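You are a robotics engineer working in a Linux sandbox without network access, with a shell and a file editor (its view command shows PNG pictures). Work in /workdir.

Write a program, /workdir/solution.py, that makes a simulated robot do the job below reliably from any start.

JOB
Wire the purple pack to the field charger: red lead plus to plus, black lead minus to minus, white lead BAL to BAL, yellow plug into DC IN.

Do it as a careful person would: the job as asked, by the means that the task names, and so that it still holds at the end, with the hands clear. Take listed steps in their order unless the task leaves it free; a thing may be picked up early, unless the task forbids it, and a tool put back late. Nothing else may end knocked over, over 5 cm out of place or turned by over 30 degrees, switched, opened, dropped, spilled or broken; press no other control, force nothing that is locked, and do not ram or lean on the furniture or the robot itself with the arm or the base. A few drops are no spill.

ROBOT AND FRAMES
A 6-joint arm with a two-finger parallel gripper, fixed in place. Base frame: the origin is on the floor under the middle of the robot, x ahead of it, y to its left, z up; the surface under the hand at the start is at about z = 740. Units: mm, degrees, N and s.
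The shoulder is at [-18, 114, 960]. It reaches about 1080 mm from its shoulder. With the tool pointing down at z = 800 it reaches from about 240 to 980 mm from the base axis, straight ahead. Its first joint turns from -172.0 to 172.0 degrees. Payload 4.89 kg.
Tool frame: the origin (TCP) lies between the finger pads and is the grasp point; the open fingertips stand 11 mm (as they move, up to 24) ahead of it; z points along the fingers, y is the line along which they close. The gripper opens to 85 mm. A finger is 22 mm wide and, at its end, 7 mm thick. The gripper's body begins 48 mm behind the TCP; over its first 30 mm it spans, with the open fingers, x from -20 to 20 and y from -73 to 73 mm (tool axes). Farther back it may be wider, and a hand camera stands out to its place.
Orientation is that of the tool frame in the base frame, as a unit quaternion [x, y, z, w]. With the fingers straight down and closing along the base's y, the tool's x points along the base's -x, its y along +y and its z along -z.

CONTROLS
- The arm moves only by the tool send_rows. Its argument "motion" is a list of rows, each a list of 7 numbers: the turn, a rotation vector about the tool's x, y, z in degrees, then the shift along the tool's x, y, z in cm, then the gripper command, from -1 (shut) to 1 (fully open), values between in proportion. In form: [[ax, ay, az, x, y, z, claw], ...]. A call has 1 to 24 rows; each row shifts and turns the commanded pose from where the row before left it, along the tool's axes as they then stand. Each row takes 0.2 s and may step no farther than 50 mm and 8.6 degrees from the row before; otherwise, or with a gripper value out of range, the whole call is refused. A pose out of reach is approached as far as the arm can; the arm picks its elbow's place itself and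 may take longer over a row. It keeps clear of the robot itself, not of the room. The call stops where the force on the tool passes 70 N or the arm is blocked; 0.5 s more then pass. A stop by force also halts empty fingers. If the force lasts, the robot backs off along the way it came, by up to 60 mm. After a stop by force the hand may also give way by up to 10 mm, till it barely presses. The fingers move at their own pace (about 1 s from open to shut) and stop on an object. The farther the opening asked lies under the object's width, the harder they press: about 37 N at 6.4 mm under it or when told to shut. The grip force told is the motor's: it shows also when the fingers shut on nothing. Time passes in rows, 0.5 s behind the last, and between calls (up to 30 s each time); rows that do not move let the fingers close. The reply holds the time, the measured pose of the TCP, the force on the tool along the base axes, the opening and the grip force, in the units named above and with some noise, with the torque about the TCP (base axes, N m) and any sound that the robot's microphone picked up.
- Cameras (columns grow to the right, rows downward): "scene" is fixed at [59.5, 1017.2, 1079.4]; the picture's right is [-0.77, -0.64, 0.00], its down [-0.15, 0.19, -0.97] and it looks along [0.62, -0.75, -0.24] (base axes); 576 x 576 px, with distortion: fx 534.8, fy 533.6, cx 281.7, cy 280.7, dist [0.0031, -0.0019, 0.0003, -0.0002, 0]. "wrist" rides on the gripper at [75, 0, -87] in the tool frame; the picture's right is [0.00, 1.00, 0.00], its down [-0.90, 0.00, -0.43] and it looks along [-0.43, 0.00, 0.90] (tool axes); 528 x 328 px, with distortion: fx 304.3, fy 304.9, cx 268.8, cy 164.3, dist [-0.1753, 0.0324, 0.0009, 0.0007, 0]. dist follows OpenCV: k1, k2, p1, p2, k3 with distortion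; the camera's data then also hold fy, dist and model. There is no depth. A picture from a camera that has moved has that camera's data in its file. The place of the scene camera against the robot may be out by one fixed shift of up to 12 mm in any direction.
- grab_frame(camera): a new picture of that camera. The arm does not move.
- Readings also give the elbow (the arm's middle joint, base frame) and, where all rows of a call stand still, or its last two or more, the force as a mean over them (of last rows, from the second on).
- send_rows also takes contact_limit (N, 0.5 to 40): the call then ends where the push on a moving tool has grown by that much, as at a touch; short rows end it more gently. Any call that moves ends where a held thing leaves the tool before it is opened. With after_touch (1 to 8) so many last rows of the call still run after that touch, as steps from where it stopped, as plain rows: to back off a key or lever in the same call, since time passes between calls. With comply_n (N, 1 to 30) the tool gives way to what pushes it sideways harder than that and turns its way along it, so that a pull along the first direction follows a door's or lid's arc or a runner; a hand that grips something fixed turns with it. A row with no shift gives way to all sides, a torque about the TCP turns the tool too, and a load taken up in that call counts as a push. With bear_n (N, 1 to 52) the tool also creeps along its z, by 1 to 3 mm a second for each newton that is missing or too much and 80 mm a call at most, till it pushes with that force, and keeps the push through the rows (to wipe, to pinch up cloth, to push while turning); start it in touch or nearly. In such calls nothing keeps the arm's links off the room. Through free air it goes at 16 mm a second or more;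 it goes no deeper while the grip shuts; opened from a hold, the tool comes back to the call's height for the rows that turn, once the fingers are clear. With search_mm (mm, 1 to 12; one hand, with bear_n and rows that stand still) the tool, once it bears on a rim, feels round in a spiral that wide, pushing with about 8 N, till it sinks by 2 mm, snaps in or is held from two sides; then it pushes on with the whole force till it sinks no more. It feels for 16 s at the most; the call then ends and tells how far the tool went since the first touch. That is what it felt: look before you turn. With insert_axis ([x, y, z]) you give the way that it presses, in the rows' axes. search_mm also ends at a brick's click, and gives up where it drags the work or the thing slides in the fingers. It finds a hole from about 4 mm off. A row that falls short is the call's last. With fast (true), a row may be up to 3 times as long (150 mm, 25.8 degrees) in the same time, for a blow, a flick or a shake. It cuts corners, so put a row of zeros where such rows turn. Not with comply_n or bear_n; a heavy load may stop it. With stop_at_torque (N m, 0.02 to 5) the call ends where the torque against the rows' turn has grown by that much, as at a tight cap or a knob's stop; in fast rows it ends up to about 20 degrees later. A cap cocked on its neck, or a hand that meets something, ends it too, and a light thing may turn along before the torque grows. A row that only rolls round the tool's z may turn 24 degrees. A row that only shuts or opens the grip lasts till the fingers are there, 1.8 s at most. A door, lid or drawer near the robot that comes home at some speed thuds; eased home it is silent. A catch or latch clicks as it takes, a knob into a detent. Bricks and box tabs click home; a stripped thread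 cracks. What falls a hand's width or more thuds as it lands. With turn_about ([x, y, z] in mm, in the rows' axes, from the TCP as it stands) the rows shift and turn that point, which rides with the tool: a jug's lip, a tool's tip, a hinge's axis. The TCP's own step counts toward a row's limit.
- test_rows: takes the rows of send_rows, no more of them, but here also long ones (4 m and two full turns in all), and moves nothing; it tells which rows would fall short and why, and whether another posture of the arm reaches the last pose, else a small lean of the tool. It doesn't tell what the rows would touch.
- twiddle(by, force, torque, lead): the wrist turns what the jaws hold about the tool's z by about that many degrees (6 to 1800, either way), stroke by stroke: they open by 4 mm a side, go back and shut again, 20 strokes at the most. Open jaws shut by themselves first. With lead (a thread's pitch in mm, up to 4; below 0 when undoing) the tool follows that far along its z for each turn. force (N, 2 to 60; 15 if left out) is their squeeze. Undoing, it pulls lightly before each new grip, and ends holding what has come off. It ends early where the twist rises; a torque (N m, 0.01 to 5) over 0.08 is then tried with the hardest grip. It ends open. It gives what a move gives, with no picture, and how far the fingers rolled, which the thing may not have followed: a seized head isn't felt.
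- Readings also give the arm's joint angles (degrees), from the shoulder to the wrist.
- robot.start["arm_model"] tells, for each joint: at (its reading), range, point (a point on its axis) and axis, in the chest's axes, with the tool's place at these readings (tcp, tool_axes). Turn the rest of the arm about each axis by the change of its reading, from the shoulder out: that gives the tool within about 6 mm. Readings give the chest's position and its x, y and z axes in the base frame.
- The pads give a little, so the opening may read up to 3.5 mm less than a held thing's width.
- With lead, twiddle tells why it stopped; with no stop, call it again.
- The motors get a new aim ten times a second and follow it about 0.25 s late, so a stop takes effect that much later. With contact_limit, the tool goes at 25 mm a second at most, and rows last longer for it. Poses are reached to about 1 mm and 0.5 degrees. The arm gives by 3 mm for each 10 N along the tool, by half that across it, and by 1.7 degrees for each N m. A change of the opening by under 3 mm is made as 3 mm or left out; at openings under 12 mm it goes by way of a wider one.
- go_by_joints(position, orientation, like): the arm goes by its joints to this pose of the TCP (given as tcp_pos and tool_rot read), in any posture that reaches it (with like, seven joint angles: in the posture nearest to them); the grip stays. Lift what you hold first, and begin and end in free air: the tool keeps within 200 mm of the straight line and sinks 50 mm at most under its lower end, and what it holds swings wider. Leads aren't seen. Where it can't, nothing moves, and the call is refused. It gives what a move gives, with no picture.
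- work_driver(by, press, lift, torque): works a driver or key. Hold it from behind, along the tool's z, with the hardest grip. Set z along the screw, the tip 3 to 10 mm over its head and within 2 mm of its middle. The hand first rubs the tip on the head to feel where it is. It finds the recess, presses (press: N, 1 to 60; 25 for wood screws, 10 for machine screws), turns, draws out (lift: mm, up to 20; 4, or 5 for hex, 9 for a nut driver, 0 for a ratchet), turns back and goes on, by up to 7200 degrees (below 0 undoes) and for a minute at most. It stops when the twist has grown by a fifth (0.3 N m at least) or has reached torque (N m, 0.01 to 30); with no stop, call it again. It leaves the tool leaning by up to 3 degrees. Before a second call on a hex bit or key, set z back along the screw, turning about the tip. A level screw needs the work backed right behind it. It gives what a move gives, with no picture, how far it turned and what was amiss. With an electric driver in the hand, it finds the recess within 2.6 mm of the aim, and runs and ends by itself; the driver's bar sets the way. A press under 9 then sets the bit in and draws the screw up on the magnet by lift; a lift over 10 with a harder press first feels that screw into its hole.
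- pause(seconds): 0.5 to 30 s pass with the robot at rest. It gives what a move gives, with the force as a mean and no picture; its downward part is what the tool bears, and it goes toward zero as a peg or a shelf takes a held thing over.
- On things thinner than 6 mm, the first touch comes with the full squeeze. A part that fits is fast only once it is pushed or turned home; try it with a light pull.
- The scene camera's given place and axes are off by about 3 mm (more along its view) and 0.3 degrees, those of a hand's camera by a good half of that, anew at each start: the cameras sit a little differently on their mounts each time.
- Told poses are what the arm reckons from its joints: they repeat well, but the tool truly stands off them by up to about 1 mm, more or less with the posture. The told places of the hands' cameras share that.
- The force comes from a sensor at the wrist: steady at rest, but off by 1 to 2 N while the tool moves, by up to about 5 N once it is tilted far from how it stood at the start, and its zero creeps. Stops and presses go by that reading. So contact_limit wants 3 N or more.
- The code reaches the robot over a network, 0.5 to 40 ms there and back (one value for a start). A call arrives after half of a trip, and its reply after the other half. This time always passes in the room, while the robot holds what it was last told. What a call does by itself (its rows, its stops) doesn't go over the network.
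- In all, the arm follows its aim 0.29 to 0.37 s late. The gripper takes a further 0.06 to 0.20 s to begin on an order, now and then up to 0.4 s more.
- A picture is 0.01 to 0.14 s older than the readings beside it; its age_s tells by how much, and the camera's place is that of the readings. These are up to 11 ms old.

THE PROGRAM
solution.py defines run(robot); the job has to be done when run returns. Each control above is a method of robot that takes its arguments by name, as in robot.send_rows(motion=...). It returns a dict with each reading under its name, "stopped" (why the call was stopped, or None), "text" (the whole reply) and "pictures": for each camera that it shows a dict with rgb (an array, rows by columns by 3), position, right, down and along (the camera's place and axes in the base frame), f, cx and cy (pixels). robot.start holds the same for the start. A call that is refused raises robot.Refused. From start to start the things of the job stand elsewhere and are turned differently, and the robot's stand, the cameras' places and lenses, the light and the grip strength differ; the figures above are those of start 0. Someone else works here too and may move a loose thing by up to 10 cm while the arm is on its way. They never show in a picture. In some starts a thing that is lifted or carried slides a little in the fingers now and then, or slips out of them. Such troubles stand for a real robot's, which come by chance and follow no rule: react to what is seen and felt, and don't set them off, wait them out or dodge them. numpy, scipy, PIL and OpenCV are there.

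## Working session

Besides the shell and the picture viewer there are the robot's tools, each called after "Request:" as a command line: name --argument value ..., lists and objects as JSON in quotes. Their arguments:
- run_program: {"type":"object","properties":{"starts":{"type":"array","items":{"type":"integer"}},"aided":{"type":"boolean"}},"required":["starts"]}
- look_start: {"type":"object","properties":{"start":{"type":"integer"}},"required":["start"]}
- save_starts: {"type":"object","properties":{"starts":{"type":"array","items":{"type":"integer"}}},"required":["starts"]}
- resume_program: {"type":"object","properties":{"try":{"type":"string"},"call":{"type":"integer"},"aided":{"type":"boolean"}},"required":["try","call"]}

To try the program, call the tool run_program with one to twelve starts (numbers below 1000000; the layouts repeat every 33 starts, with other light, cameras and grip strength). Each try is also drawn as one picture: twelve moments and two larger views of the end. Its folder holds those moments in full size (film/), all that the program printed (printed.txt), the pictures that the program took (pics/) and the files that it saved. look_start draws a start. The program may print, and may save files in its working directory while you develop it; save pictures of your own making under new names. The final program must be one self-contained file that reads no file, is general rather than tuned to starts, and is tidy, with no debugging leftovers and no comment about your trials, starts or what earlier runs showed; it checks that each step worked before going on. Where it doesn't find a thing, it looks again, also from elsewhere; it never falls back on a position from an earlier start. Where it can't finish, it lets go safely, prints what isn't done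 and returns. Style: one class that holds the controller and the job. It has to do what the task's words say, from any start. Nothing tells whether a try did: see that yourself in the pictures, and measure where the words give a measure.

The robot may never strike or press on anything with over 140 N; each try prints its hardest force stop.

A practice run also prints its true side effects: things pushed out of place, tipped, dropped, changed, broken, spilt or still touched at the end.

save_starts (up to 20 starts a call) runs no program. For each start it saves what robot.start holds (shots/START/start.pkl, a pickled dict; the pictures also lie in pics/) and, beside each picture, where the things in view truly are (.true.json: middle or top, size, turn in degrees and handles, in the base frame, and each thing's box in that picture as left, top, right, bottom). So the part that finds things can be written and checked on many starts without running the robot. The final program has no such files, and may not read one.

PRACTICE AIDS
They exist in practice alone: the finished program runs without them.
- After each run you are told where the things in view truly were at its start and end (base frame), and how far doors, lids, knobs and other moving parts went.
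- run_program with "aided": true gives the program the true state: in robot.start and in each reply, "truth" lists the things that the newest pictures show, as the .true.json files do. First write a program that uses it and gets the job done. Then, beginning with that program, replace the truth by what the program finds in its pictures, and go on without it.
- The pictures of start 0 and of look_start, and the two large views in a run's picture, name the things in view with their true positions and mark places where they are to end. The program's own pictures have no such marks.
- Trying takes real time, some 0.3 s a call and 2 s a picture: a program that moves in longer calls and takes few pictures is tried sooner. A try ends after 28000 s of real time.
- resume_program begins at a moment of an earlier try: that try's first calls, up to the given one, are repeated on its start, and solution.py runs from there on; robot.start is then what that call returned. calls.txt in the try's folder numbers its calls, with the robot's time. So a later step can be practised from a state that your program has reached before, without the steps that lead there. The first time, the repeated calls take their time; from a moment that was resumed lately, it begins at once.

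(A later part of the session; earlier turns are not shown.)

```bash
cd /workdir; cat > dev/base.py <<'E'
import numpy as np, cv2, pickle, time
from scipy.spatial.transform import Rotation as Rot

def tool(yaw=0.0, tilt=0.0):
    """fingers down, leaning forward by tilt, camera on the side opposite to the heading yaw"""
    return Rot.from_euler('z', yaw, degrees=True) * Rot.from_euler('y', 180 - tilt, degrees=True)

class Arm:
    def __init__(s, robot):
        s.r = robot; s.last = robot.start; s.claw = 1.0; s.log=[]
    @property
    def p(s): return np.array(s.last['tcp_pos'], float)
    @property
    def R(s): return Rot.from_quat(s.last['tool_rot'])
    def rows(s, p0, R0, p1, R1, step=40., turn=8., claw=None):
        claw = s.claw if claw is None else claw
        rv = (R0.inv() * R1).as_rotvec()
        n = int(max(1, np.ceil(np.linalg.norm(p1 - p0) / step), np.ceil(np.degrees(np.linalg.norm(rv)) / turn)))
        out = []
        for i in range(n):
            Ri = R0 * Rot.from_rotvec(rv * i / n)
            d = Ri.inv().apply((p1 - p0) / n) / 10
            out.append([*np.degrees(rv / n), *d, claw])
        return [[float(v) for v in r] for r in out]
    def send(s, rows, **kw):
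        for i in range(0, len(rows), 24):
            t=time.time()
            s.last = s.r.send_rows(motion=rows[i:i + 24], **kw)
            if s.last['stopped']: break
        return s.last
    def go(s, p, R, **kw):
        p = np.array(p, float)
        s.send(s.rows(s.p, s.R, p, R, **{k:kw.pop(k) for k in ('step','turn') if k in kw}), **kw)
        print('go', np.round(p,1), 'err', np.round(s.p - p, 1), np.round(np.degrees((s.R * R.inv()).as_rotvec()), 2), 't', s.last['time_s'], 'F', s.last['force'], s.last['stopped'], list(s.last.get('pictures',{}).keys()))
    def grip(s, w):
        s.claw = float(np.clip(w / 42.5 - 1, -1, 1))
        s.send([[0,0,0,0,0,0,s.claw]])
        print('grip', w, s.last['gripper_width'], s.last['grasp_force'])
    def snap(s, name, cam='wrist'):
        r = s.r.grab_frame(camera=cam)
        s.log.append((name, r))
        return r
    def dump(s, fn='log.pkl'):
        pickle.dump([(n, {k: v for k, v in dict(r).items()}) for n, r in s.log], open(fn, 'wb'))
E
cat dev/base.py > solution.py; cat >> solution.py <<'E'

def run(robot):
    a = Arm(robot)
    print(robot.start.keys())
    print(robot.start.get('truth'))
    def view(name, target, dist, yaw, tilt):
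        R = tool(yaw, tilt)
        along = R.apply([-0.43, 0, 0.9]); along/=np.linalg.norm(along)
        cam = np.array(target) - along * dist + R.apply([-0.9,0,-0.43])*dist*0.1
        a.go(cam - R.apply([75, 0, -87]), R)
        r = a.snap(name)
        return r
    r=view('over', [640, 450, 740], 400, 0, 0)
    print(a.last['text']); print(r['text'])
    print(r.get('truth'))
    r=view('pack', [720, 340, 755], 200, 0, 0)
    print(r.get('truth'))
    view('pack2', [720, 340, 755], 170, 0, 20)
    view('pack3', [720, 340, 755], 160, 0, 35)
    view('chg3', [720, 520, 755], 160, 0, 35)
    view('chg2', [720, 520, 755], 170, 0, 20)
    r=view('chg', [720, 520, 755], 200, 0, 0)
    print(r.get('truth'))
    view('white', [650, 544, 746], 150, 0, 0)
    view('white2', [648, 440, 746], 150, 0, 0)
    view('red', [595, 359, 746], 150, 0, 0)
    view('black', [631, 289, 746], 150, 0, 0)
    view('yellow', [626, 645, 746], 150, 0, 0)
    a.snap('scene','scene')
    a.dump()
E
```

```text
(no output)
```

Request:
run_program --starts '[0]' --aided true

```text
start 0: the program ran to its end; ended at 19 s after 25 calls; force stops 0; side effects: none; picture: runs/003_start0/film.png
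truly, at the start (base frame, mm): white lead middle [553.0, 494.0, 742.0]; white plug middle [650.0, 544.0, 746.0], turned -91.0 degrees; white plug middle [648.0, 440.0, 746.0], turned -91.0 degrees; red lead middle [484.0, 381.0, 743.0]; red plug middle [565.0, 458.0, 747.0], turned -74.0 degrees; red plug middle [595.0, 359.0, 746.0], turned -74.0 degrees; black lead middle [522.0, 267.0, 742.0]; black plug middle [631.0, 289.0, 746.0], turned -106.0 degrees; black plug middle [603.0, 189.0, 746.0], turned -106.0 degrees; yellow supply lead middle [574.0, 689.0, 743.0]; yellow plug middle [626.0, 645.0, 746.0], turned -87.0 degrees
truly, at the end (base frame, mm): white lead middle [553.0, 494.0, 742.0]; white plug middle [650.0, 544.0, 746.0], turned -91.0 degrees; white plug middle [648.0, 440.0, 746.0], turned -91.0 degrees; red lead middle [484.0, 381.0, 743.0]; red plug middle [565.0, 458.0, 747.0], turned -74.0 degrees; red plug middle [595.0, 359.0, 746.0], turned -74.0 degrees; black lead middle [522.0, 267.0, 742.0]; black plug middle [631.0, 289.0, 746.0], turned -106.0 degrees; black plug middle [603.0, 189.0, 746.0], turned -106.0 degrees; yellow supply lead middle [574.0, 689.0, 743.0]; yellow plug middle [626.0, 645.0, 746.0], turned -87.0 degrees; grey scrap tray middle [603.0, 845.0, 751.0], turned -90.0 degrees; purple hard-case pack middle [722.0, 325.0, 767.0], turned -90.0 degrees
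 None []
[{'name': 'white lead', 'centre': [553.0, 494.0, 742.0], 'corners': [[515.0, 536.0, 742.0], [519.0, 452.0, 742.0], [627.0, 440.0, 746.0], [629.0, 544.0, 746.0]], 'top_z': 746.0}, {'name': 'white plug', 'centre': [650.0, 544.0, 746.0], 'size': [17.0, 12.0, 43.0], 'yaw': -91.0, 'tilt': 90, 'foot_top_z': [740.0, 752.0]}, {'name': 'white plug', 'centre': [648.0, 440.0, 746.0], 'size': [17.0, 12.0, 43.0], 'yaw': -91.0, 'tilt': 90, 'foot_top_z': [740.0, 752.0]}, {'name': 'red lead', 'centre': [484.0, 381.0, 743.0], 'corners': [[435.0, 405.0, 742.0], [452.0, 337.0, 742.0], [572.0, 352.0, 746.0], [542.0, 451.0, 748.0]], 'top_z': 748.0}, {'name': 'red plug', 'centre': [565.0, 458.0, 747.0], 'size': [14.0, 12.0, 50.0], 'yaw': -74.0, 'tilt': 87, 'foot_top_z': [739.0, 754.0]}, {'name': 'red plug', 'centre': [595.0, 359.0, 746.0], 'size': [14.0, 12.0, 50.0], 'yaw': -74.0, 'tilt': 90, 'foot_top_z': [740.0, 752.0]}, {'name': 'black lead', 'centre': [522.0, 267.0, 742.0], 'corners': [[478.0, 235.0, 742.0], [580.0, 196.0, 746.0], [608.0, 296.0, 746.0], [496.0, 317.0, 742.0]], 'top_z': 746.0}, {'name': 'black plug', 'centre': [631.0, 289.0, 746.0], 'size': [14.0, 12.0, 50.0], 'yaw': -106.0, 'tilt': 90, 'foot_top_z': [740.0, 752.0]}, {'name': 'black plug', 'centre': [603.0, 189.0, 746.0], 'size': [14.0, 12.0, 50.0], 'yaw': -106.0, 'tilt': 90, 'foot_top_z': [740.0, 752.0]}, {'name': 'yellow supply lead', 'centre': [574.0, 689.0, 743.0], 'corners': [[504.0, 708.0, 742.0], [503.0, 657.0, 742.0], [697.0, 690.0, 755.0], [697.0, 690.0, 755.0]], 'top_z': 755.0}, {'name': 'yellow plug', 'centre': [626.0, 645.0, 746.0], 'size': [14.0, 12.0, 45.0], 'yaw': -87.0, 'tilt': 90, 'foot_top_z': [740.0, 752.0]}, {'name': 'purple hard-case pack', 'centre': [722.0, 325.0, 767.0], 'size': [139.0, 47.0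, 47.0], 'yaw': -90.0, 'tilt': 0, 'foot_top_z': [744.0, 791.0]}, {'name': 'grey scrap tray', 'centre': [603.0, 845.0, 751.0], 'size': [85.0, 270.0, 22.0], 'yaw': -90.0, 'tilt': 0, 'foot_top_z': [740.0, 762.0]}]
go [673.8 544.  800.8] err [-0.2  0.5  0.6] [ 0.    0.   -0.34] t 12.0 F [0.4, 0.7, 0.3] None []
go [671.8 440.  800.8] err [-0.  -0.3 -0.5] [ 0.23 -0.11  0.11] t 13.3 F [0.0, 0.7, -0.2] None []
go [618.8 359.  800.8] err [ 0.4  0.1 -0.3] [-0.    0.11  0.11] t 14.7 F [-0.1, 0.6, 0.1] None []
go [654.8 289.  800.8] err [-0.8  0.2  0.7] [ 0.    0.34 -0.34] t 15.8 F [0.1, 0.8, 0.1] None []
go [649.8 645.  800.8] err [-0.1 -1.2 -0.5] [-0.11 -0.11  0.23] t 19.2 F [-0.7, 0.1, 0.1] None []
```

```bash
cd /workdir; ls -R runs/003_start0; cat runs/003_start0/calls.txt; cut -c1-300 runs/003_start0/printed.txt; cat > dev/logm.py <<'E'
import sys,pickle,numpy as np,cv2
fn=sys.argv[1]; sel=sys.argv[2].split(',') if len(sys.argv)>2 and sys.argv[2]!='all' else None
sc=float(sys.argv[3]) if len(sys.argv)>3 else 1.5; nc=int(sys.argv[4]) if len(sys.argv)>4 else 2
ims=[]
for k,(n,r) in enumerate(pickle.load(open(fn,'rb'))):
    if sel and n not in sel and str(k) not in sel: continue
    if 'wrist' not in r['pictures']: continue
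    im=cv2.resize(r['pictures']['wrist']['rgb'][...,::-1],None,fx=sc,fy=sc,interpolation=cv2.INTER_CUBIC)
    cv2.putText(im,f'{k} {n}',(5,20),0,.7,(0,0,255),2); ims.append(im)
while len(ims)%nc: ims.append(np.zeros_like(ims[0]))
cv2.imwrite('dev/m.png',np.vstack([np.hstack(ims[i:i+nc]) for i in range(0,len(ims),nc)]))
E
python3 dev/logm.py runs/003_start0/log.pkl pack,pack2,pack3,chg,chg2,chg3
```

```text
runs/003_start0:
calls.txt
film
film.png
log.pkl
pics
printed.txt
solution.py

runs/003_start0/film:
00_0s.png
01_0s.png
02_5s.png
03_5s.png
04_11s.png
05_11s.png
06_16s.png
07_16s.png
08_19s.png
09_19s.png
10_19s.png
11_19s.png

runs/003_start0/pics:
000_scene.json
000_scene.png
000_wrist.json
000_wrist.png
002_wrist.json
002_wrist.png
004_wrist.json
004_wrist.png
007_wrist.json
007_wrist.png
009_wrist.json
009_wrist.png
011_wrist.json
011_wrist.png
013_wrist.json
013_wrist.png
016_wrist.json
016_wrist.png
018_wrist.json
018_wrist.png
020_wrist.json
020_wrist.png
022_wrist.json
022_wrist.png
025_wrist.json
025_wrist.png
027_wrist.json
027_wrist.png
028_scene.json
028_scene.png
1 1.9 s send_rows
2 1.9 s grab_frame
3 4.0 s send_rows
4 4.0 s grab_frame
5 5.3 s send_rows
6 5.4 s grab_frame
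7 6.5 s send_rows
8 6.5 s grab_frame
9 8.2 s send_rows
10 8.2 s grab_frame
11 9.3 s send_rows
12 9.3 s grab_frame
13 10.7 s send_rows
14 10.7 s grab_frame
15 12.0 s send_rows
16 12.0 s grab_frame
17 13.3 s send_rows
18 13.3 s grab_frame
19 14.7 s send_rows
20 14.7 s grab_frame
21 15.8 s send_rows
22 15.8 s grab_frame
23 19.2 s send_rows
24 19.2 s grab_frame
25 19.3 s grab_frame
dict_keys(['stopped', 'text', 'time_s', 'tcp_pos', 'tool_rot', 'force', 'moment', 'gripper_width', 'grasp_force', 'joint angles', 'elbow', 'chest position', 'chest axes', 'truth', 'pictures', 'arm_model'])
[{'name': 'white lead', 'centre': [553.0, 494.0, 742.0], 'corners': [[515.0, 536.0, 742.0], [519.0, 452.0, 742.0], [627.0, 440.0, 746.0], [629.0, 544.0, 746.0]], 'top_z': 746.0}, {'name': 'white plug', 'centre': [650.0, 544.0, 746.0], 'size': [17.0, 12.0, 43.0], 'yaw': -91.0, 'tilt': 90, 'foot_top_z
go [ 578.6  450.  1031.1] err [ 0.4 -0.3 -0.3] [-0.11  0.11 -0.  ] t 1.9 F [-0.6, 0.5, 0.2] None []
time_s: 1.9
tcp_pos: [579.0, 449.7, 1030.8]
tool_rot: [0.0, 1.0, -0.001, -0.001]
force: [-0.6, 0.5, 0.2]
moment: [-0.05, -0.11, 0.0]
gripper_width: 85.1
grasp_force: 0.0
joint angles: [29.7, 26.2, 0.0, 73.8, 99.9, 90.0, 29.6]
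elbow: [220.1, 99.0, 1341.0]
joints allow a turn about the tool's z of: [140.0, -200.0]
chest position: [0.2, -0.0, 960.0]
chest axes: [[1.0, 0.0, -0.0001], [0.0, 1.0, 0.0], [0.0001, 0.0, 1.0]]
taken
[{'name': 'white lead', 'centre': [553.0, 494.0, 742.0], 'corners': [[515.0, 536.0, 742.0], [519.0, 452.0, 742.0], [627.0, 440.0, 746.0], [629.0, 544.0, 746.0]], 'top_z': 746.0}, {'name': 'white plug', 'centre': [650.0, 544.0, 746.0], 'size': [17.0, 12.0, 43.0], 'yaw': -91.0, 'tilt': 90, 'foot_top_z
go [726.8 340.  857.1] err [0.3 0.6 1.2] [0.   0.11 0.  ] t 4.0 F [-0.3, 0.7, 0.0] None []
[{'name': 'white lead', 'centre': [553.0, 494.0, 742.0], 'corners': [[515.0, 536.0, 742.0], [519.0, 452.0, 742.0], [627.0, 440.0, 746.0], [629.0, 544.0, 746.0]], 'top_z': 746.0}, {'name': 'white plug', 'centre': [650.0, 544.0, 746.0], 'size': [17.0, 12.0, 43.0], 'yaw': -91.0, 'tilt': 90, 'foot_top_z
go [710.8 340.  830.1] err [-0.2  0.  -0.7] [ 0.23 -0.39  0.04] t 5.3 F [-0.3, 0.3, 0.8] None []
go [699.9 340.  819.3] err [0.2 0.2 0.5] [ 0.03  0.34 -0.11] t 6.5 F [-0.7, 0.4, -0.1] None []
go [699.9 520.  819.3] err [-0.6 -0.3 -0.7] [-0.29 -0.17  0.15] t 8.2 F [-1.0, 1.0, 0.3] None []
go [710.8 520.  830.1] err [-0.1  0.6  0.2] [ 0.11 -0.04  0.02] t 9.3 F [-0.7, 0.4, -0.3] None []
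go [726.8 520.  857.1] err [ 0.  -0.6 -0.2] [-0.11 -0.11  0.23] t 10.7 F [-0.6, 0.9, -0.4] None []
[{'name': 'white lead', 'centre': [553.0, 494.0, 742.0], 'corners': [[515.0, 536.0, 742.0], [519.0, 452.0, 742.0], [627.0, 440.0, 746.0], [629.0, 544.0, 746.0]], 'top_z': 746.0}, {'name': 'white plug', 'centre': [650.0, 544.0, 746.0], 'size': [17.0, 12.0, 43.0], 'yaw': -91.0, 'tilt': 90, 'foot_top_z
go [673.8 544.  800.8] err [-0.2  0.5  0.6] [ 0.    0.   -0.34] t 12.0 F [0.4, 0.7, 0.3] None []
go [671.8 440.  800.8] err [-0.  -0.3 -0.5] [ 0.23 -0.11  0.11] t 13.3 F [0.0, 0.7, -0.2] None []
go [618.8 359.  800.8] err [ 0.4  0.1 -0.3] [-0.    0.11  0.11] t 14.7 F [-0.1, 0.6, 0.1] None []
go [654.8 289.  800.8] err [-0.8  0.2  0.7] [ 0.    0.34 -0.34] t 15.8 F [0.1, 0.8, 0.1] None []
go [649.8 645.  800.8] err [-0.1 -1.2 -0.5] [-0.11 -0.11  0.23] t 19.2 F [-0.7, 0.1, 0.1] None []
```

View /workdir/dev/m.png

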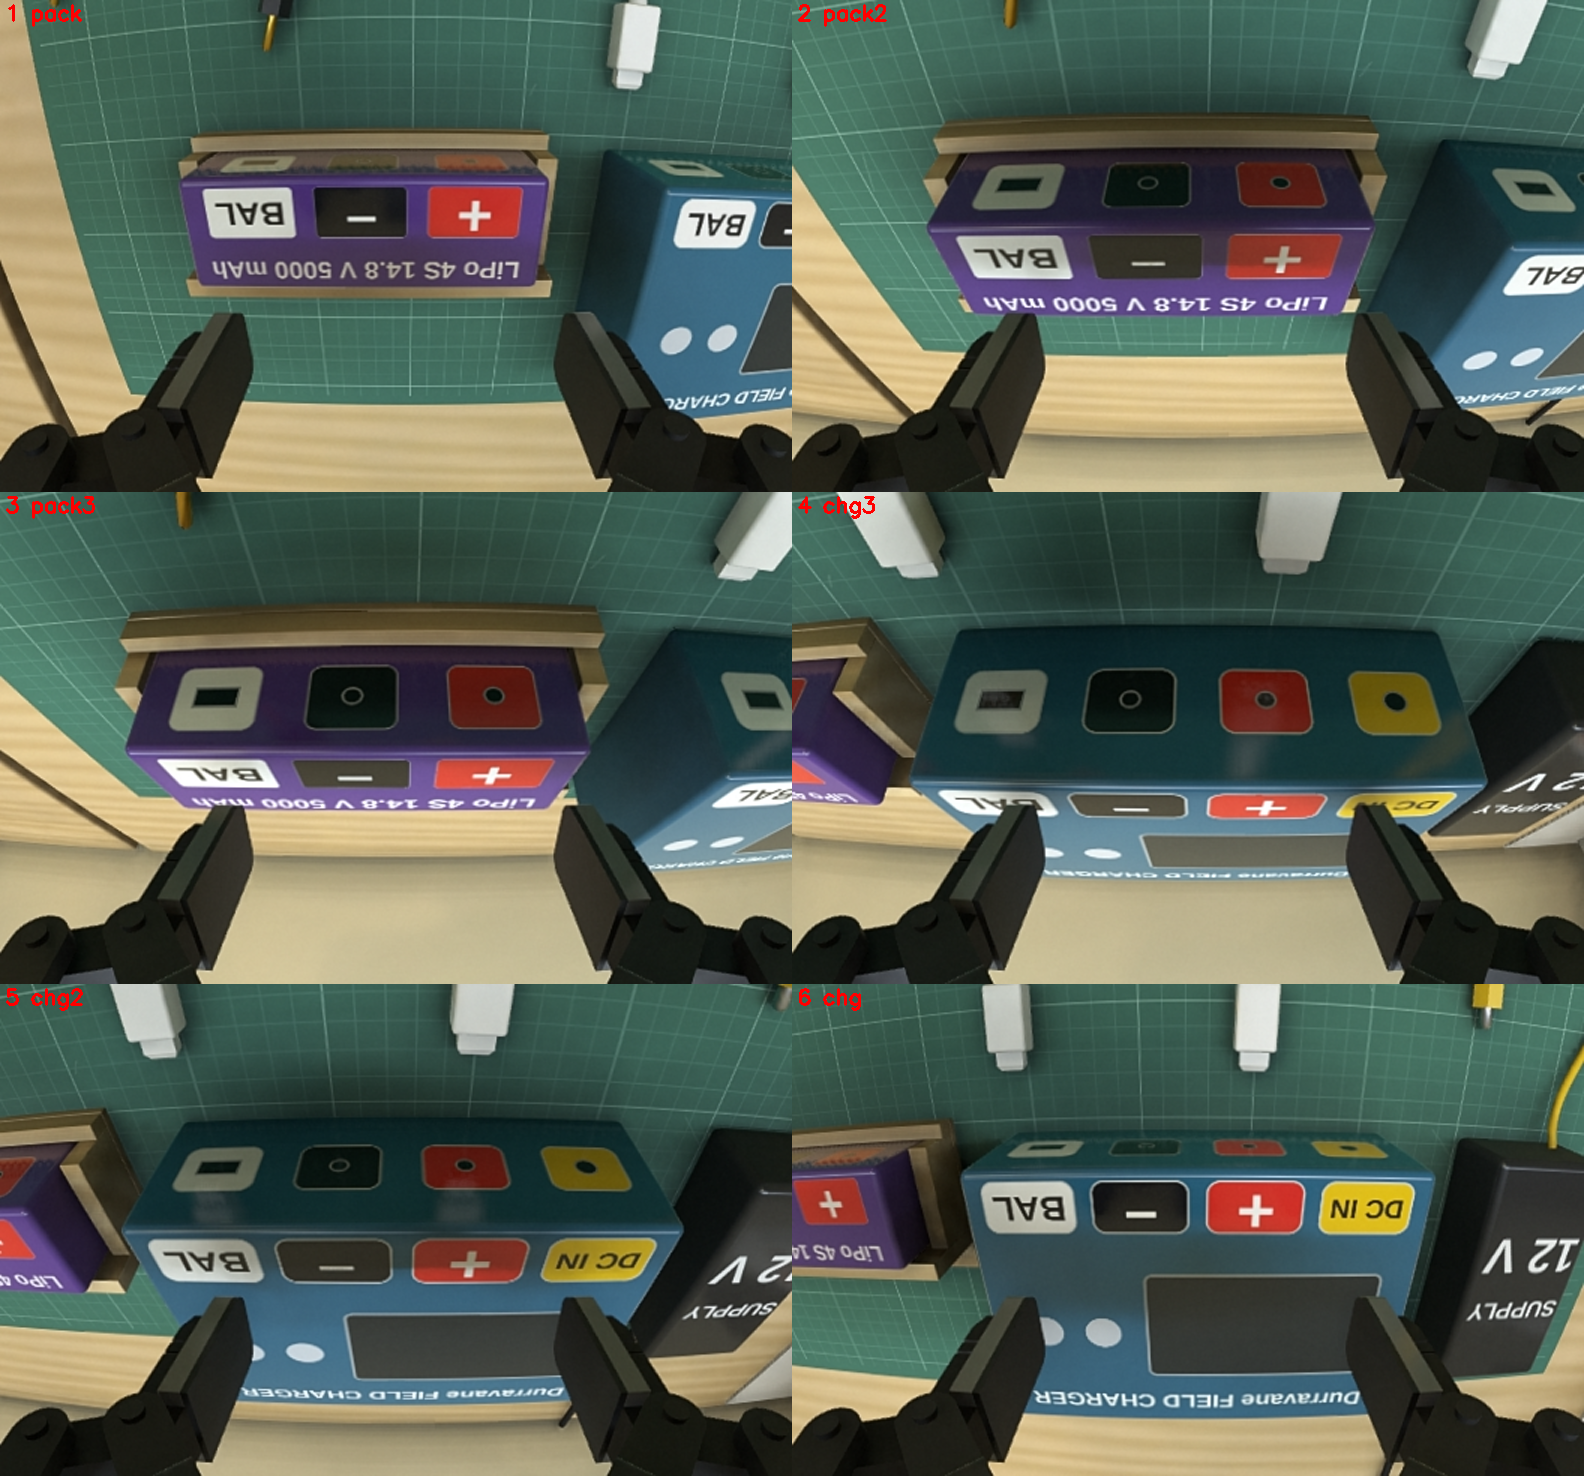

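```bash
cd /workdir; python3 dev/logm.py runs/003_start0/log.pkl over,white,white2,red,black,yellow
```

```text
(no output)
```

View /workdir/dev/m.png

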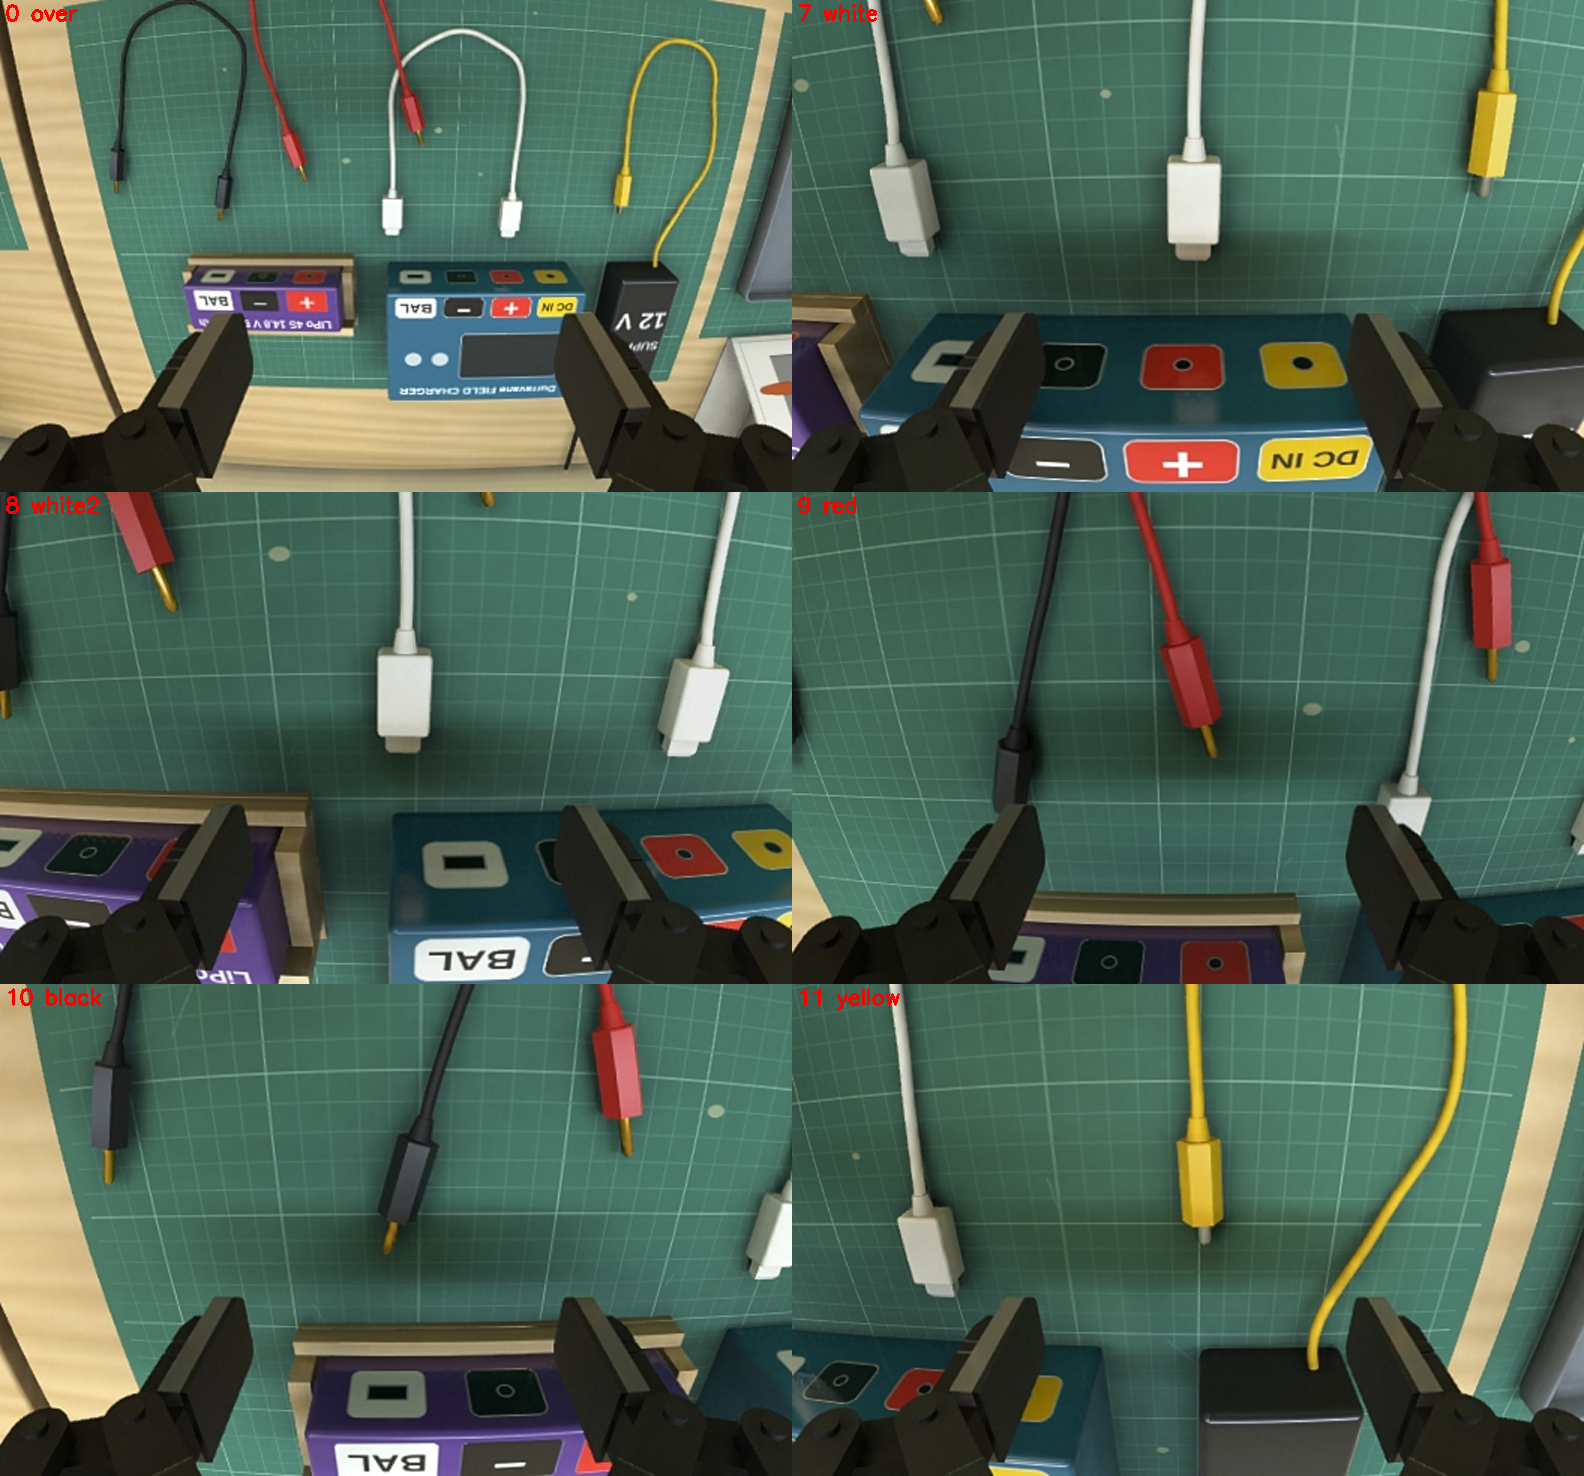

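View /workdir/runs/003_start0/film.png

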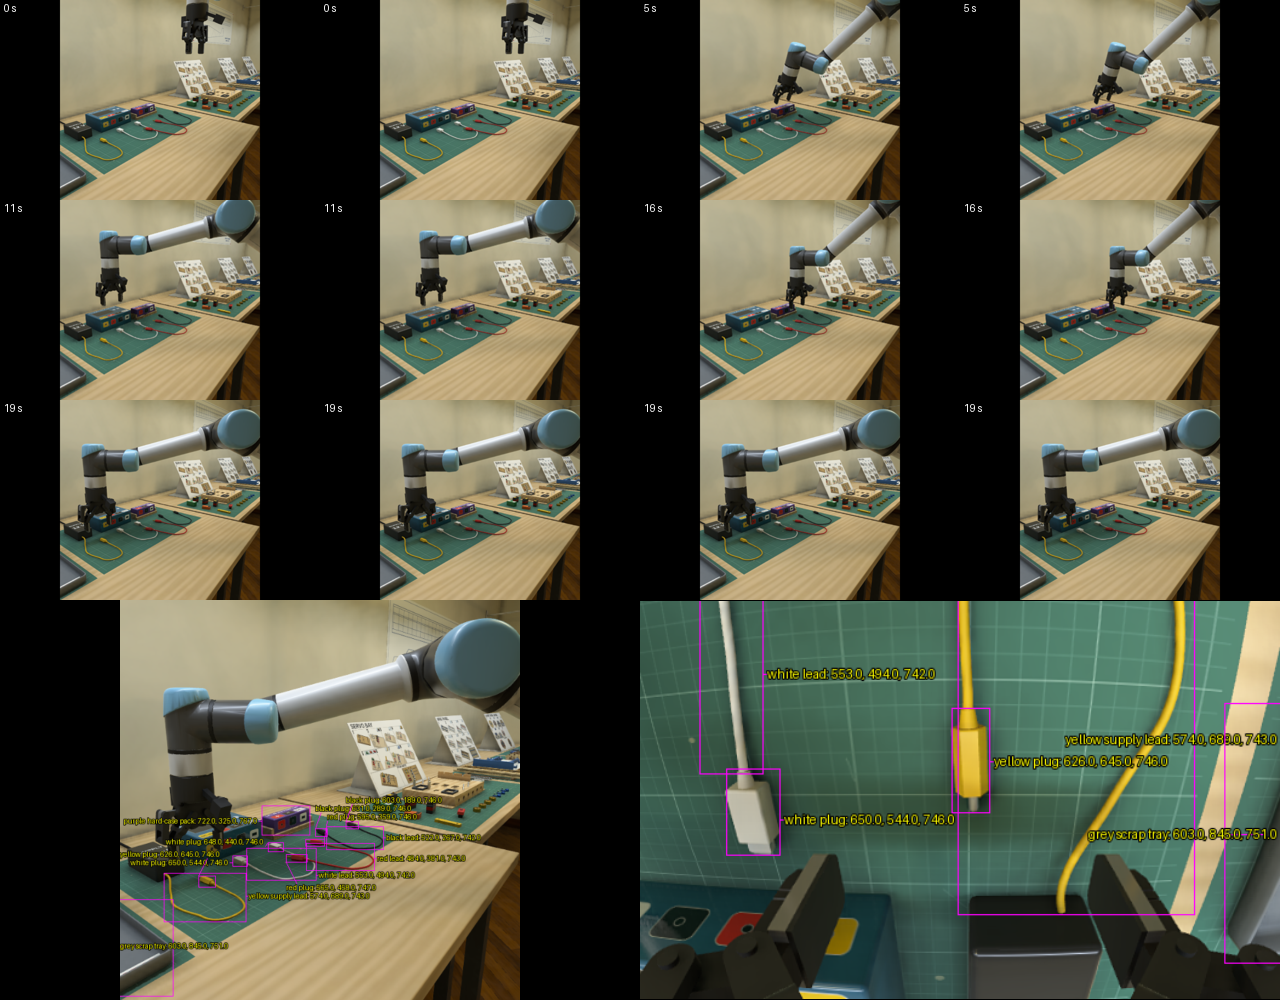

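```bash
cd /workdir; cat > dev/cam.py <<'E'
import numpy as np, cv2, pickle
class Cam:
    def __init__(s, pic):
        s.rgb=pic['rgb']; s.pos=np.array(pic['position'],float)
        M=np.array([pic['right'],pic['down'],pic['along']],float)
        u,_,vt=np.linalg.svd(M); s.M=u@vt
        s.K=np.array([[pic['f'],0,pic['cx']],[0,pic.get('fy',pic['f']),pic['cy']],[0,0,1]],float)
        s.d=np.array(pic.get('dist',[0]*5),float)
    def proj(s,P):
        q=(np.asarray(P,float)-s.pos)@s.M.T
        x=q[...,0]/q[...,2]; y=q[...,1]/q[...,2]; r=x*x+y*y
        k1,k2,p1,p2,k3=s.d; g=1+r*(k1+r*(k2+r*k3))
        u=x*g+2*p1*x*y+p2*(r+2*x*x); v=y*g+p1*(r+2*y*y)+2*p2*x*y
        return np.stack([u*s.K[0,0]+s.K[0,2],v*s.K[1,1]+s.K[1,2]],-1)
    def ray(s,uv):
        n=cv2.undistortPointsIter(np.array(uv,float).reshape(-1,1,2),s.K,s.d,None,None,(3,40,1e-9)).reshape(-1,2)
        d=np.c_[n,np.ones(len(n))]@s.M
        return d/np.linalg.norm(d,axis=1,keepdims=True)
    def plane(s,o,a,b,ra,rb,res):
        A,B=np.meshgrid(np.arange(ra[0],ra[1],res),np.arange(rb[0],rb[1],res))
        P=np.array(o,float)+A[...,None]*np.array(a,float)+B[...,None]*np.array(b,float)
        uv=s.proj(P).astype(np.float32)
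        return cv2.remap(s.rgb,uv[...,0],uv[...,1],cv2.INTER_CUBIC)
def tri(cams,uvs):
    A=np.zeros((3,3));b=np.zeros(3)
    for c,uv in zip(cams,uvs):
        d=c.ray(uv)[0]; Q=np.eye(3)-np.outer(d,d); A+=Q; b+=Q@c.pos
    p=np.linalg.solve(A,b)
    return p,[np.round(c.proj(p)-uv,2) for c,uv in zip(cams,uvs)]
def load(fn):
    return {n:r for n,r in pickle.load(open(fn,'rb'))}
E
cat > dev/t1.py <<'E'
import sys; sys.path.insert(0,'dev')
from cam import *
from scipy.spatial.transform import Rotation as Rot
L=load('runs/003_start0/log.pkl')
C={n:Cam(r['pictures']['wrist']) for n,r in L.items() if 'wrist' in r['pictures']}
for n,r in L.items():
    if n in C:
        R=Rot.from_quat(r['tool_rot']); print(n,np.round(R.inv().apply(C[n].pos-r['tcp_pos']),2),np.round(R.inv().apply(C[n].M[2]),4), r['pictures']['wrist']['age_s'])
def px(x,y,col,row): return np.array([(x-792*col+.5)/1.5-.5,(y-492*row+.5)/1.5-.5])
print('pack+',tri([C['pack2'],C['pack3'],C['red']],[px(1280,183,1,0),px(494,695,0,1),px(1215,963,1,1)]))
print('pack-',tri([C['pack2'],C['pack3'],C['red'],C['black']],[px(1148,183,1,0),px(352,695,0,1),px(1108,962,1,1),px(505,1391,0,2)]))
print('packB',tri([C['pack2'],C['pack3'],C['black']],[px(1018,185,1,0),px(216,696,0,1),px(389,1393,0,2)]))
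print('chg+',tri([C['chg2'],C['chg3'],C['white'],C['white2']],[px(465,1165,0,2),px(1265,699,1,1),px(1183,365,1,0),px(684,854,0,1)]))
print('chg-',tri([C['chg2'],C['chg3'],C['white']],[px(339,1165,0,2),px(1130,699,1,1),px(1065,363,1,0)]))
print('chgB',tri([C['chg2'],C['chg3'],C['white2']],[px(217,1167,0,2),px(1000,700,1,1),px(464,862,0,1)]))
print('chgD',tri([C['chg2'],C['chg3'],C['white']],[px(585,1167,0,2),px(1395,702,1,1),px(1303,363,1,0)]))
print('pack label+',tri([C['pack'],C['pack2'],C['pack3'],C['over']],[px(474,215,0,0),px(1283,259,1,0),px(492,775,0,1),px(307,302,0,0)]))
print('chg label+',tri([C['chg'],C['chg2'],C['chg3'],C['white']],[px(1256,1210,1,2),px(469,1264,0,2),px(1266,808,1,1),px(1183,464,1,0)]))
E
python3 dev/t1.py
```

```text
Traceback (most recent call last):
  File "/workdir/dev/t1.py", line 8, in <module>
    R=Rot.from_quat(r['tool_rot']); print(n,np.round(R.inv().apply(C[n].pos-r['tcp_pos']),2),np.round(R.inv().apply(C[n].M[2]),4), r['pictures']['wrist']['age_s'])
                    ~^^^^^^^^^^^^
KeyError: 'tool_rot'
```

```bash
cd /workdir; sed -i "s/^        R=Rot.from_quat.*/        print(n, list(r.keys()), C[n].pos, r['pictures']['wrist']['age_s'])/" dev/t1.py; python3 dev/t1.py
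```

```text
over ['stopped', 'text', 'taken', 'truth', 'pictures'] [ 503.5  449.1 1118.3] 0.041
pack ['stopped', 'text', 'taken', 'truth', 'pictures'] [651.4 339.8 945.6] 0.03
pack2 ['stopped', 'text', 'taken', 'truth', 'pictures'] [609.1 338.6 885.3] 0.017
pack3 ['stopped', 'text', 'taken', 'truth', 'pictures'] [587.8 339.6 848.9] 0.014
chg3 ['stopped', 'text', 'taken', 'truth', 'pictures'] [586.9 518.8 846.7] 0.036
chg2 ['stopped', 'text', 'taken', 'truth', 'pictures'] [609.7 519.4 886.9] 0.033
chg ['stopped', 'text', 'taken', 'truth', 'pictures'] [651.1 518.4 944.2] 0.031
white ['stopped', 'text', 'taken', 'truth', 'pictures'] [597.8 544.3 888.6] 0.028
white2 ['stopped', 'text', 'taken', 'truth', 'pictures'] [596.1 438.4 887.3] 0.026
red ['stopped', 'text', 'taken', 'truth', 'pictures'] [543.9 358.3 888.3] 0.023
black ['stopped', 'text', 'taken', 'truth', 'pictures'] [578.9 288.5 889.5] 0.044
yellow ['stopped', 'text', 'taken', 'truth', 'pictures'] [574.1 643.  887.6] 0.04
pack+ (array([698.86284178, 366.5027046 , 770.10268133]), [array([ 0.03, -0.1 ]), array([-0.06, -0.55]), array([0.03, 0.51])])
pack- (array([698.55501067, 324.12528589, 770.58438762]), [array([-0.5, -0.1]), array([-0.03, -0.16]), array([0.4 , 0.34]), array([-0.  , -0.14])])
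packB (array([697.79729791, 282.45841437, 771.45060223]), [array([ 0.59, -0.4 ]), array([-0.11,  0.7 ]), array([-0.41, -0.21])])
chg+ (array([697.90511856, 539.36343931, 770.59457594]), [array([-0.09, -0.63]), array([ 0.07, -0.8 ]), array([-0.18,  0.36]), array([0.34, 0.86])])
chg- (array([697.17615905, 499.65038997, 771.56119651]), [array([ 0.5 , -0.64]), array([ 0.03, -0.45]), array([-0.57,  0.98])])
chgB (array([697.54914811, 459.22082243, 771.29846353]), [array([ 0.35, -0.49]), array([-0.74, -0.78]), array([0.3 , 1.26])])
chgD (array([697.34356365, 579.08114778, 771.49238586]), [array([ 0.66, -0.55]), array([-0.07, -0.47]), array([-0.47,  0.96])])
pack label+ (array([712.47057643, 366.17167807, 790.31399203]), [array([ 0.95, -0.05]), array([-0.66, -0.48]), array([-0.15,  0.04]), array([-0.12,  0.15])])
chg label+ (array([712.5583157 , 539.51610892, 799.25290409]), [array([0.28, 0.04]), array([ 0.67, -0.78]), array([-0.35, -0.38]), array([-0.65,  1.08])])
```

```bash
cd /workdir; cat > dev/t2.py <<'E'
import sys; sys.path.insert(0,'dev')
from cam import *
L=load('runs/003_start0/log.pkl')
C={n:Cam(r['pictures']['wrist']) for n,r in L.items() if 'wrist' in r['pictures']}
def grid(im,res):
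    im=im.copy(); s=int(10/res)
    im[::s,::4]=(0,255,255); im[::4,::s]=(0,255,255); return im
r=.125
a=C['pack3'].plane([698.5,325,770],[0,1,0],[0,0,-1],(-90,90),(-30,30),r)
b=C['chg3'].plane([698,519.5,770],[0,1,0],[0,0,-1],(-90,90),(-30,30),r)
c=C['pack'].plane([698.5,325,790.5],[0,1,0],[1,0,0],(-90,90),(-10,40),r)
d=C['chg'].plane([698,519.5,800],[0,1,0],[1,0,0],(-90,90),(-10,40),r)
cv2.imwrite('dev/m.png',np.vstack([grid(x,r) for x in (a,b,c,d)])[...,::-1])
E
python3 dev/t2.py
```

```text
(no output)
```

View /workdir/dev/m.png

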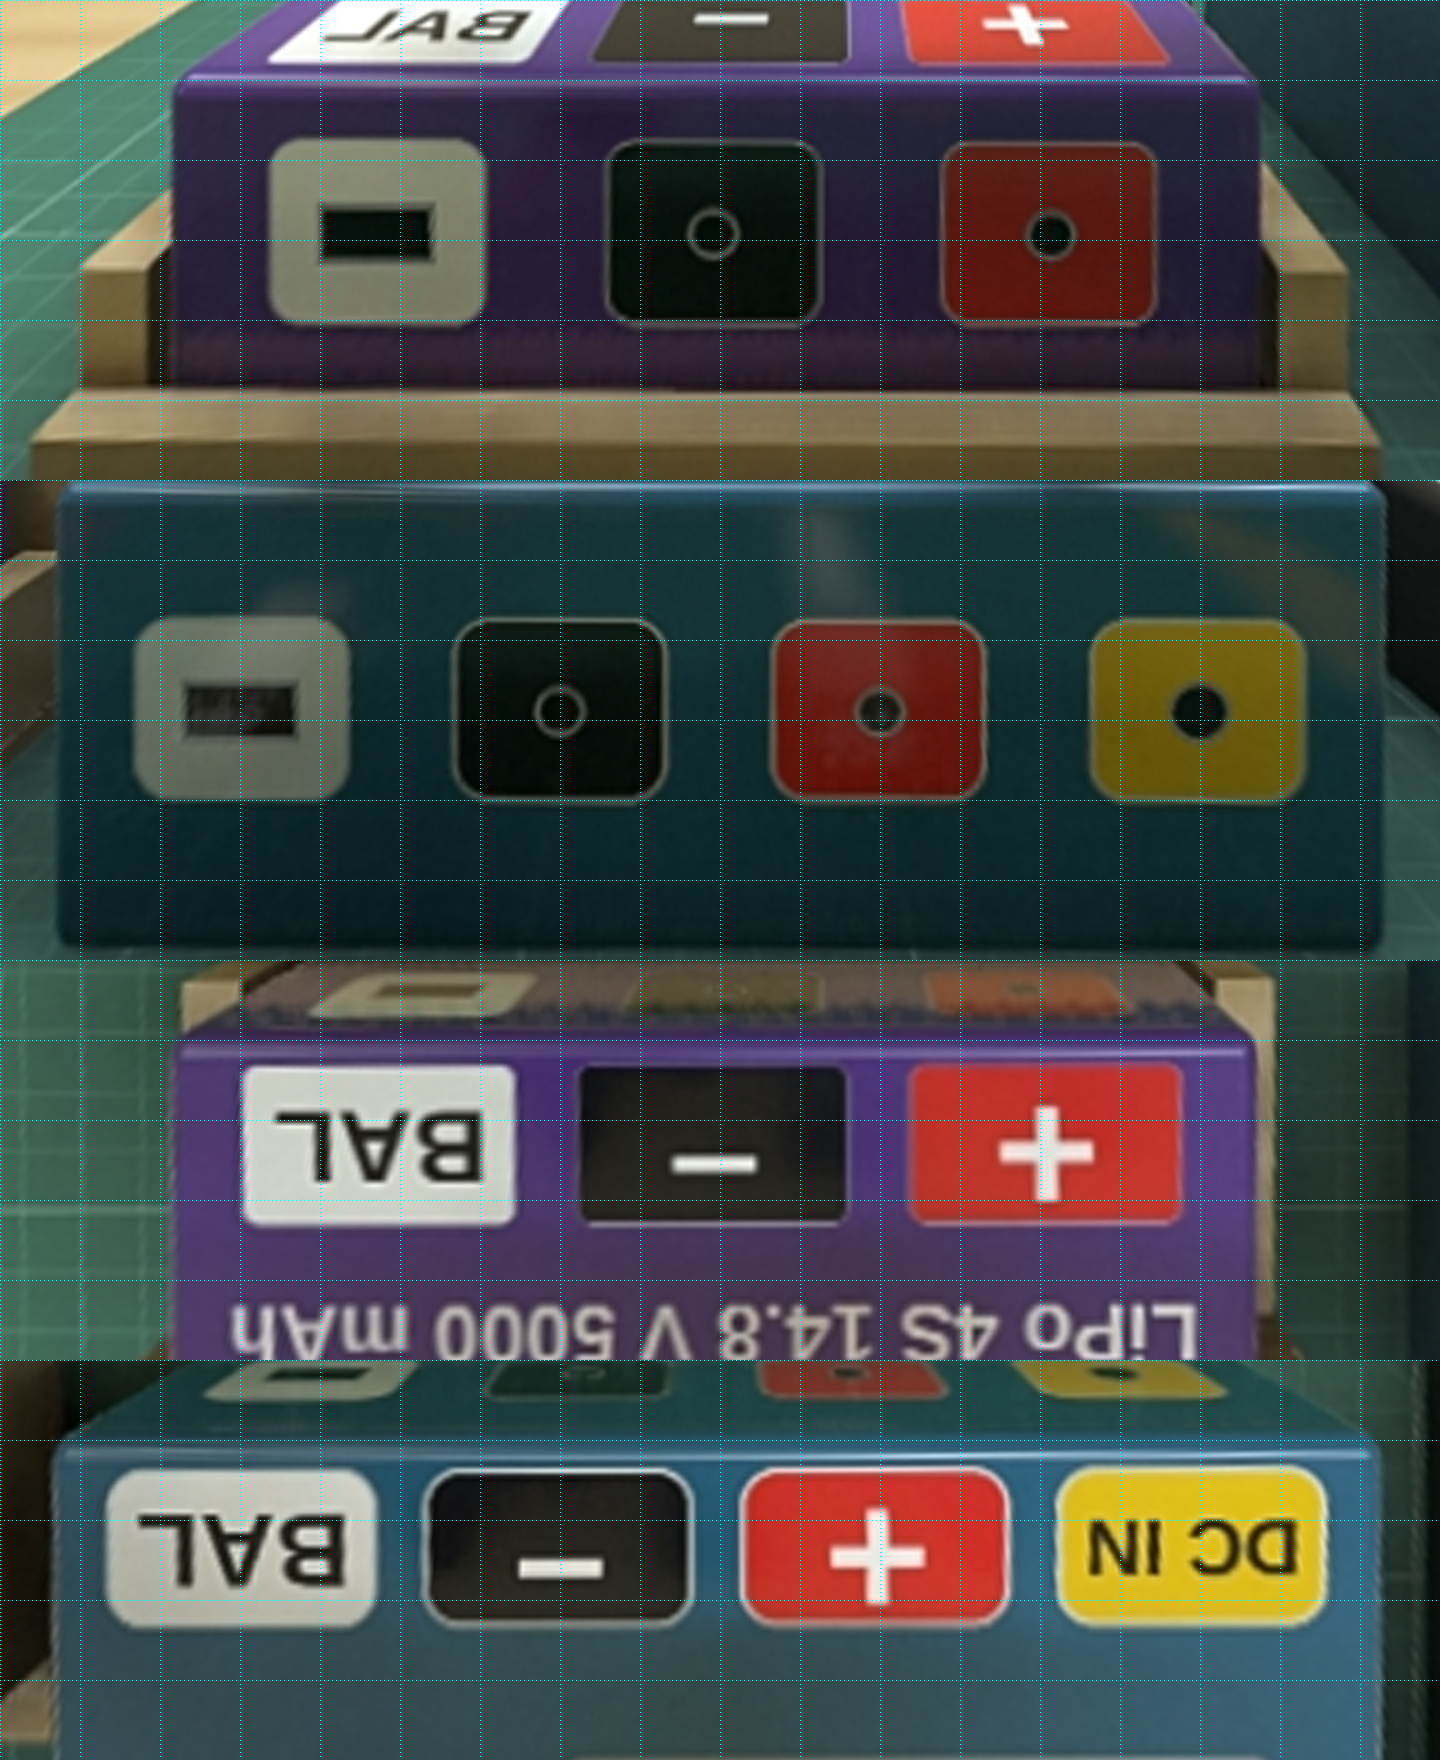

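```bash
cd /workdir; cat > dev/t3.py <<'E'
import sys; sys.path.insert(0,'dev')
from cam import *
L=load('runs/003_start0/log.pkl')
C={n:Cam(r['pictures']['wrist']) for n,r in L.items() if 'wrist' in r['pictures']}
def grid(im,res):
    im=im.copy(); s=int(round(5/res))
    im[::s,::5]=(0,255,255); im[::5,::s]=(0,255,255); return im
r=.1
rows=[]
for n,p,yaw in (('red',(595,359),16),('black',(631,289),-16),('white2',(648,440),-1),('yellow',(626,645),3)):
    h=np.radians(yaw); a=[np.cos(h),np.sin(h),0]; b=[np.sin(h),-np.cos(h),0]
    rows.append(np.hstack([grid(C[n].plane([*p,z],a,b,(-35,35),(-15,15),r),r) for z in (746,752)]))
cv2.imwrite('dev/m.png',np.vstack(rows)[...,::-1])
E
python3 dev/t3.py
```

```text
(no output)
```

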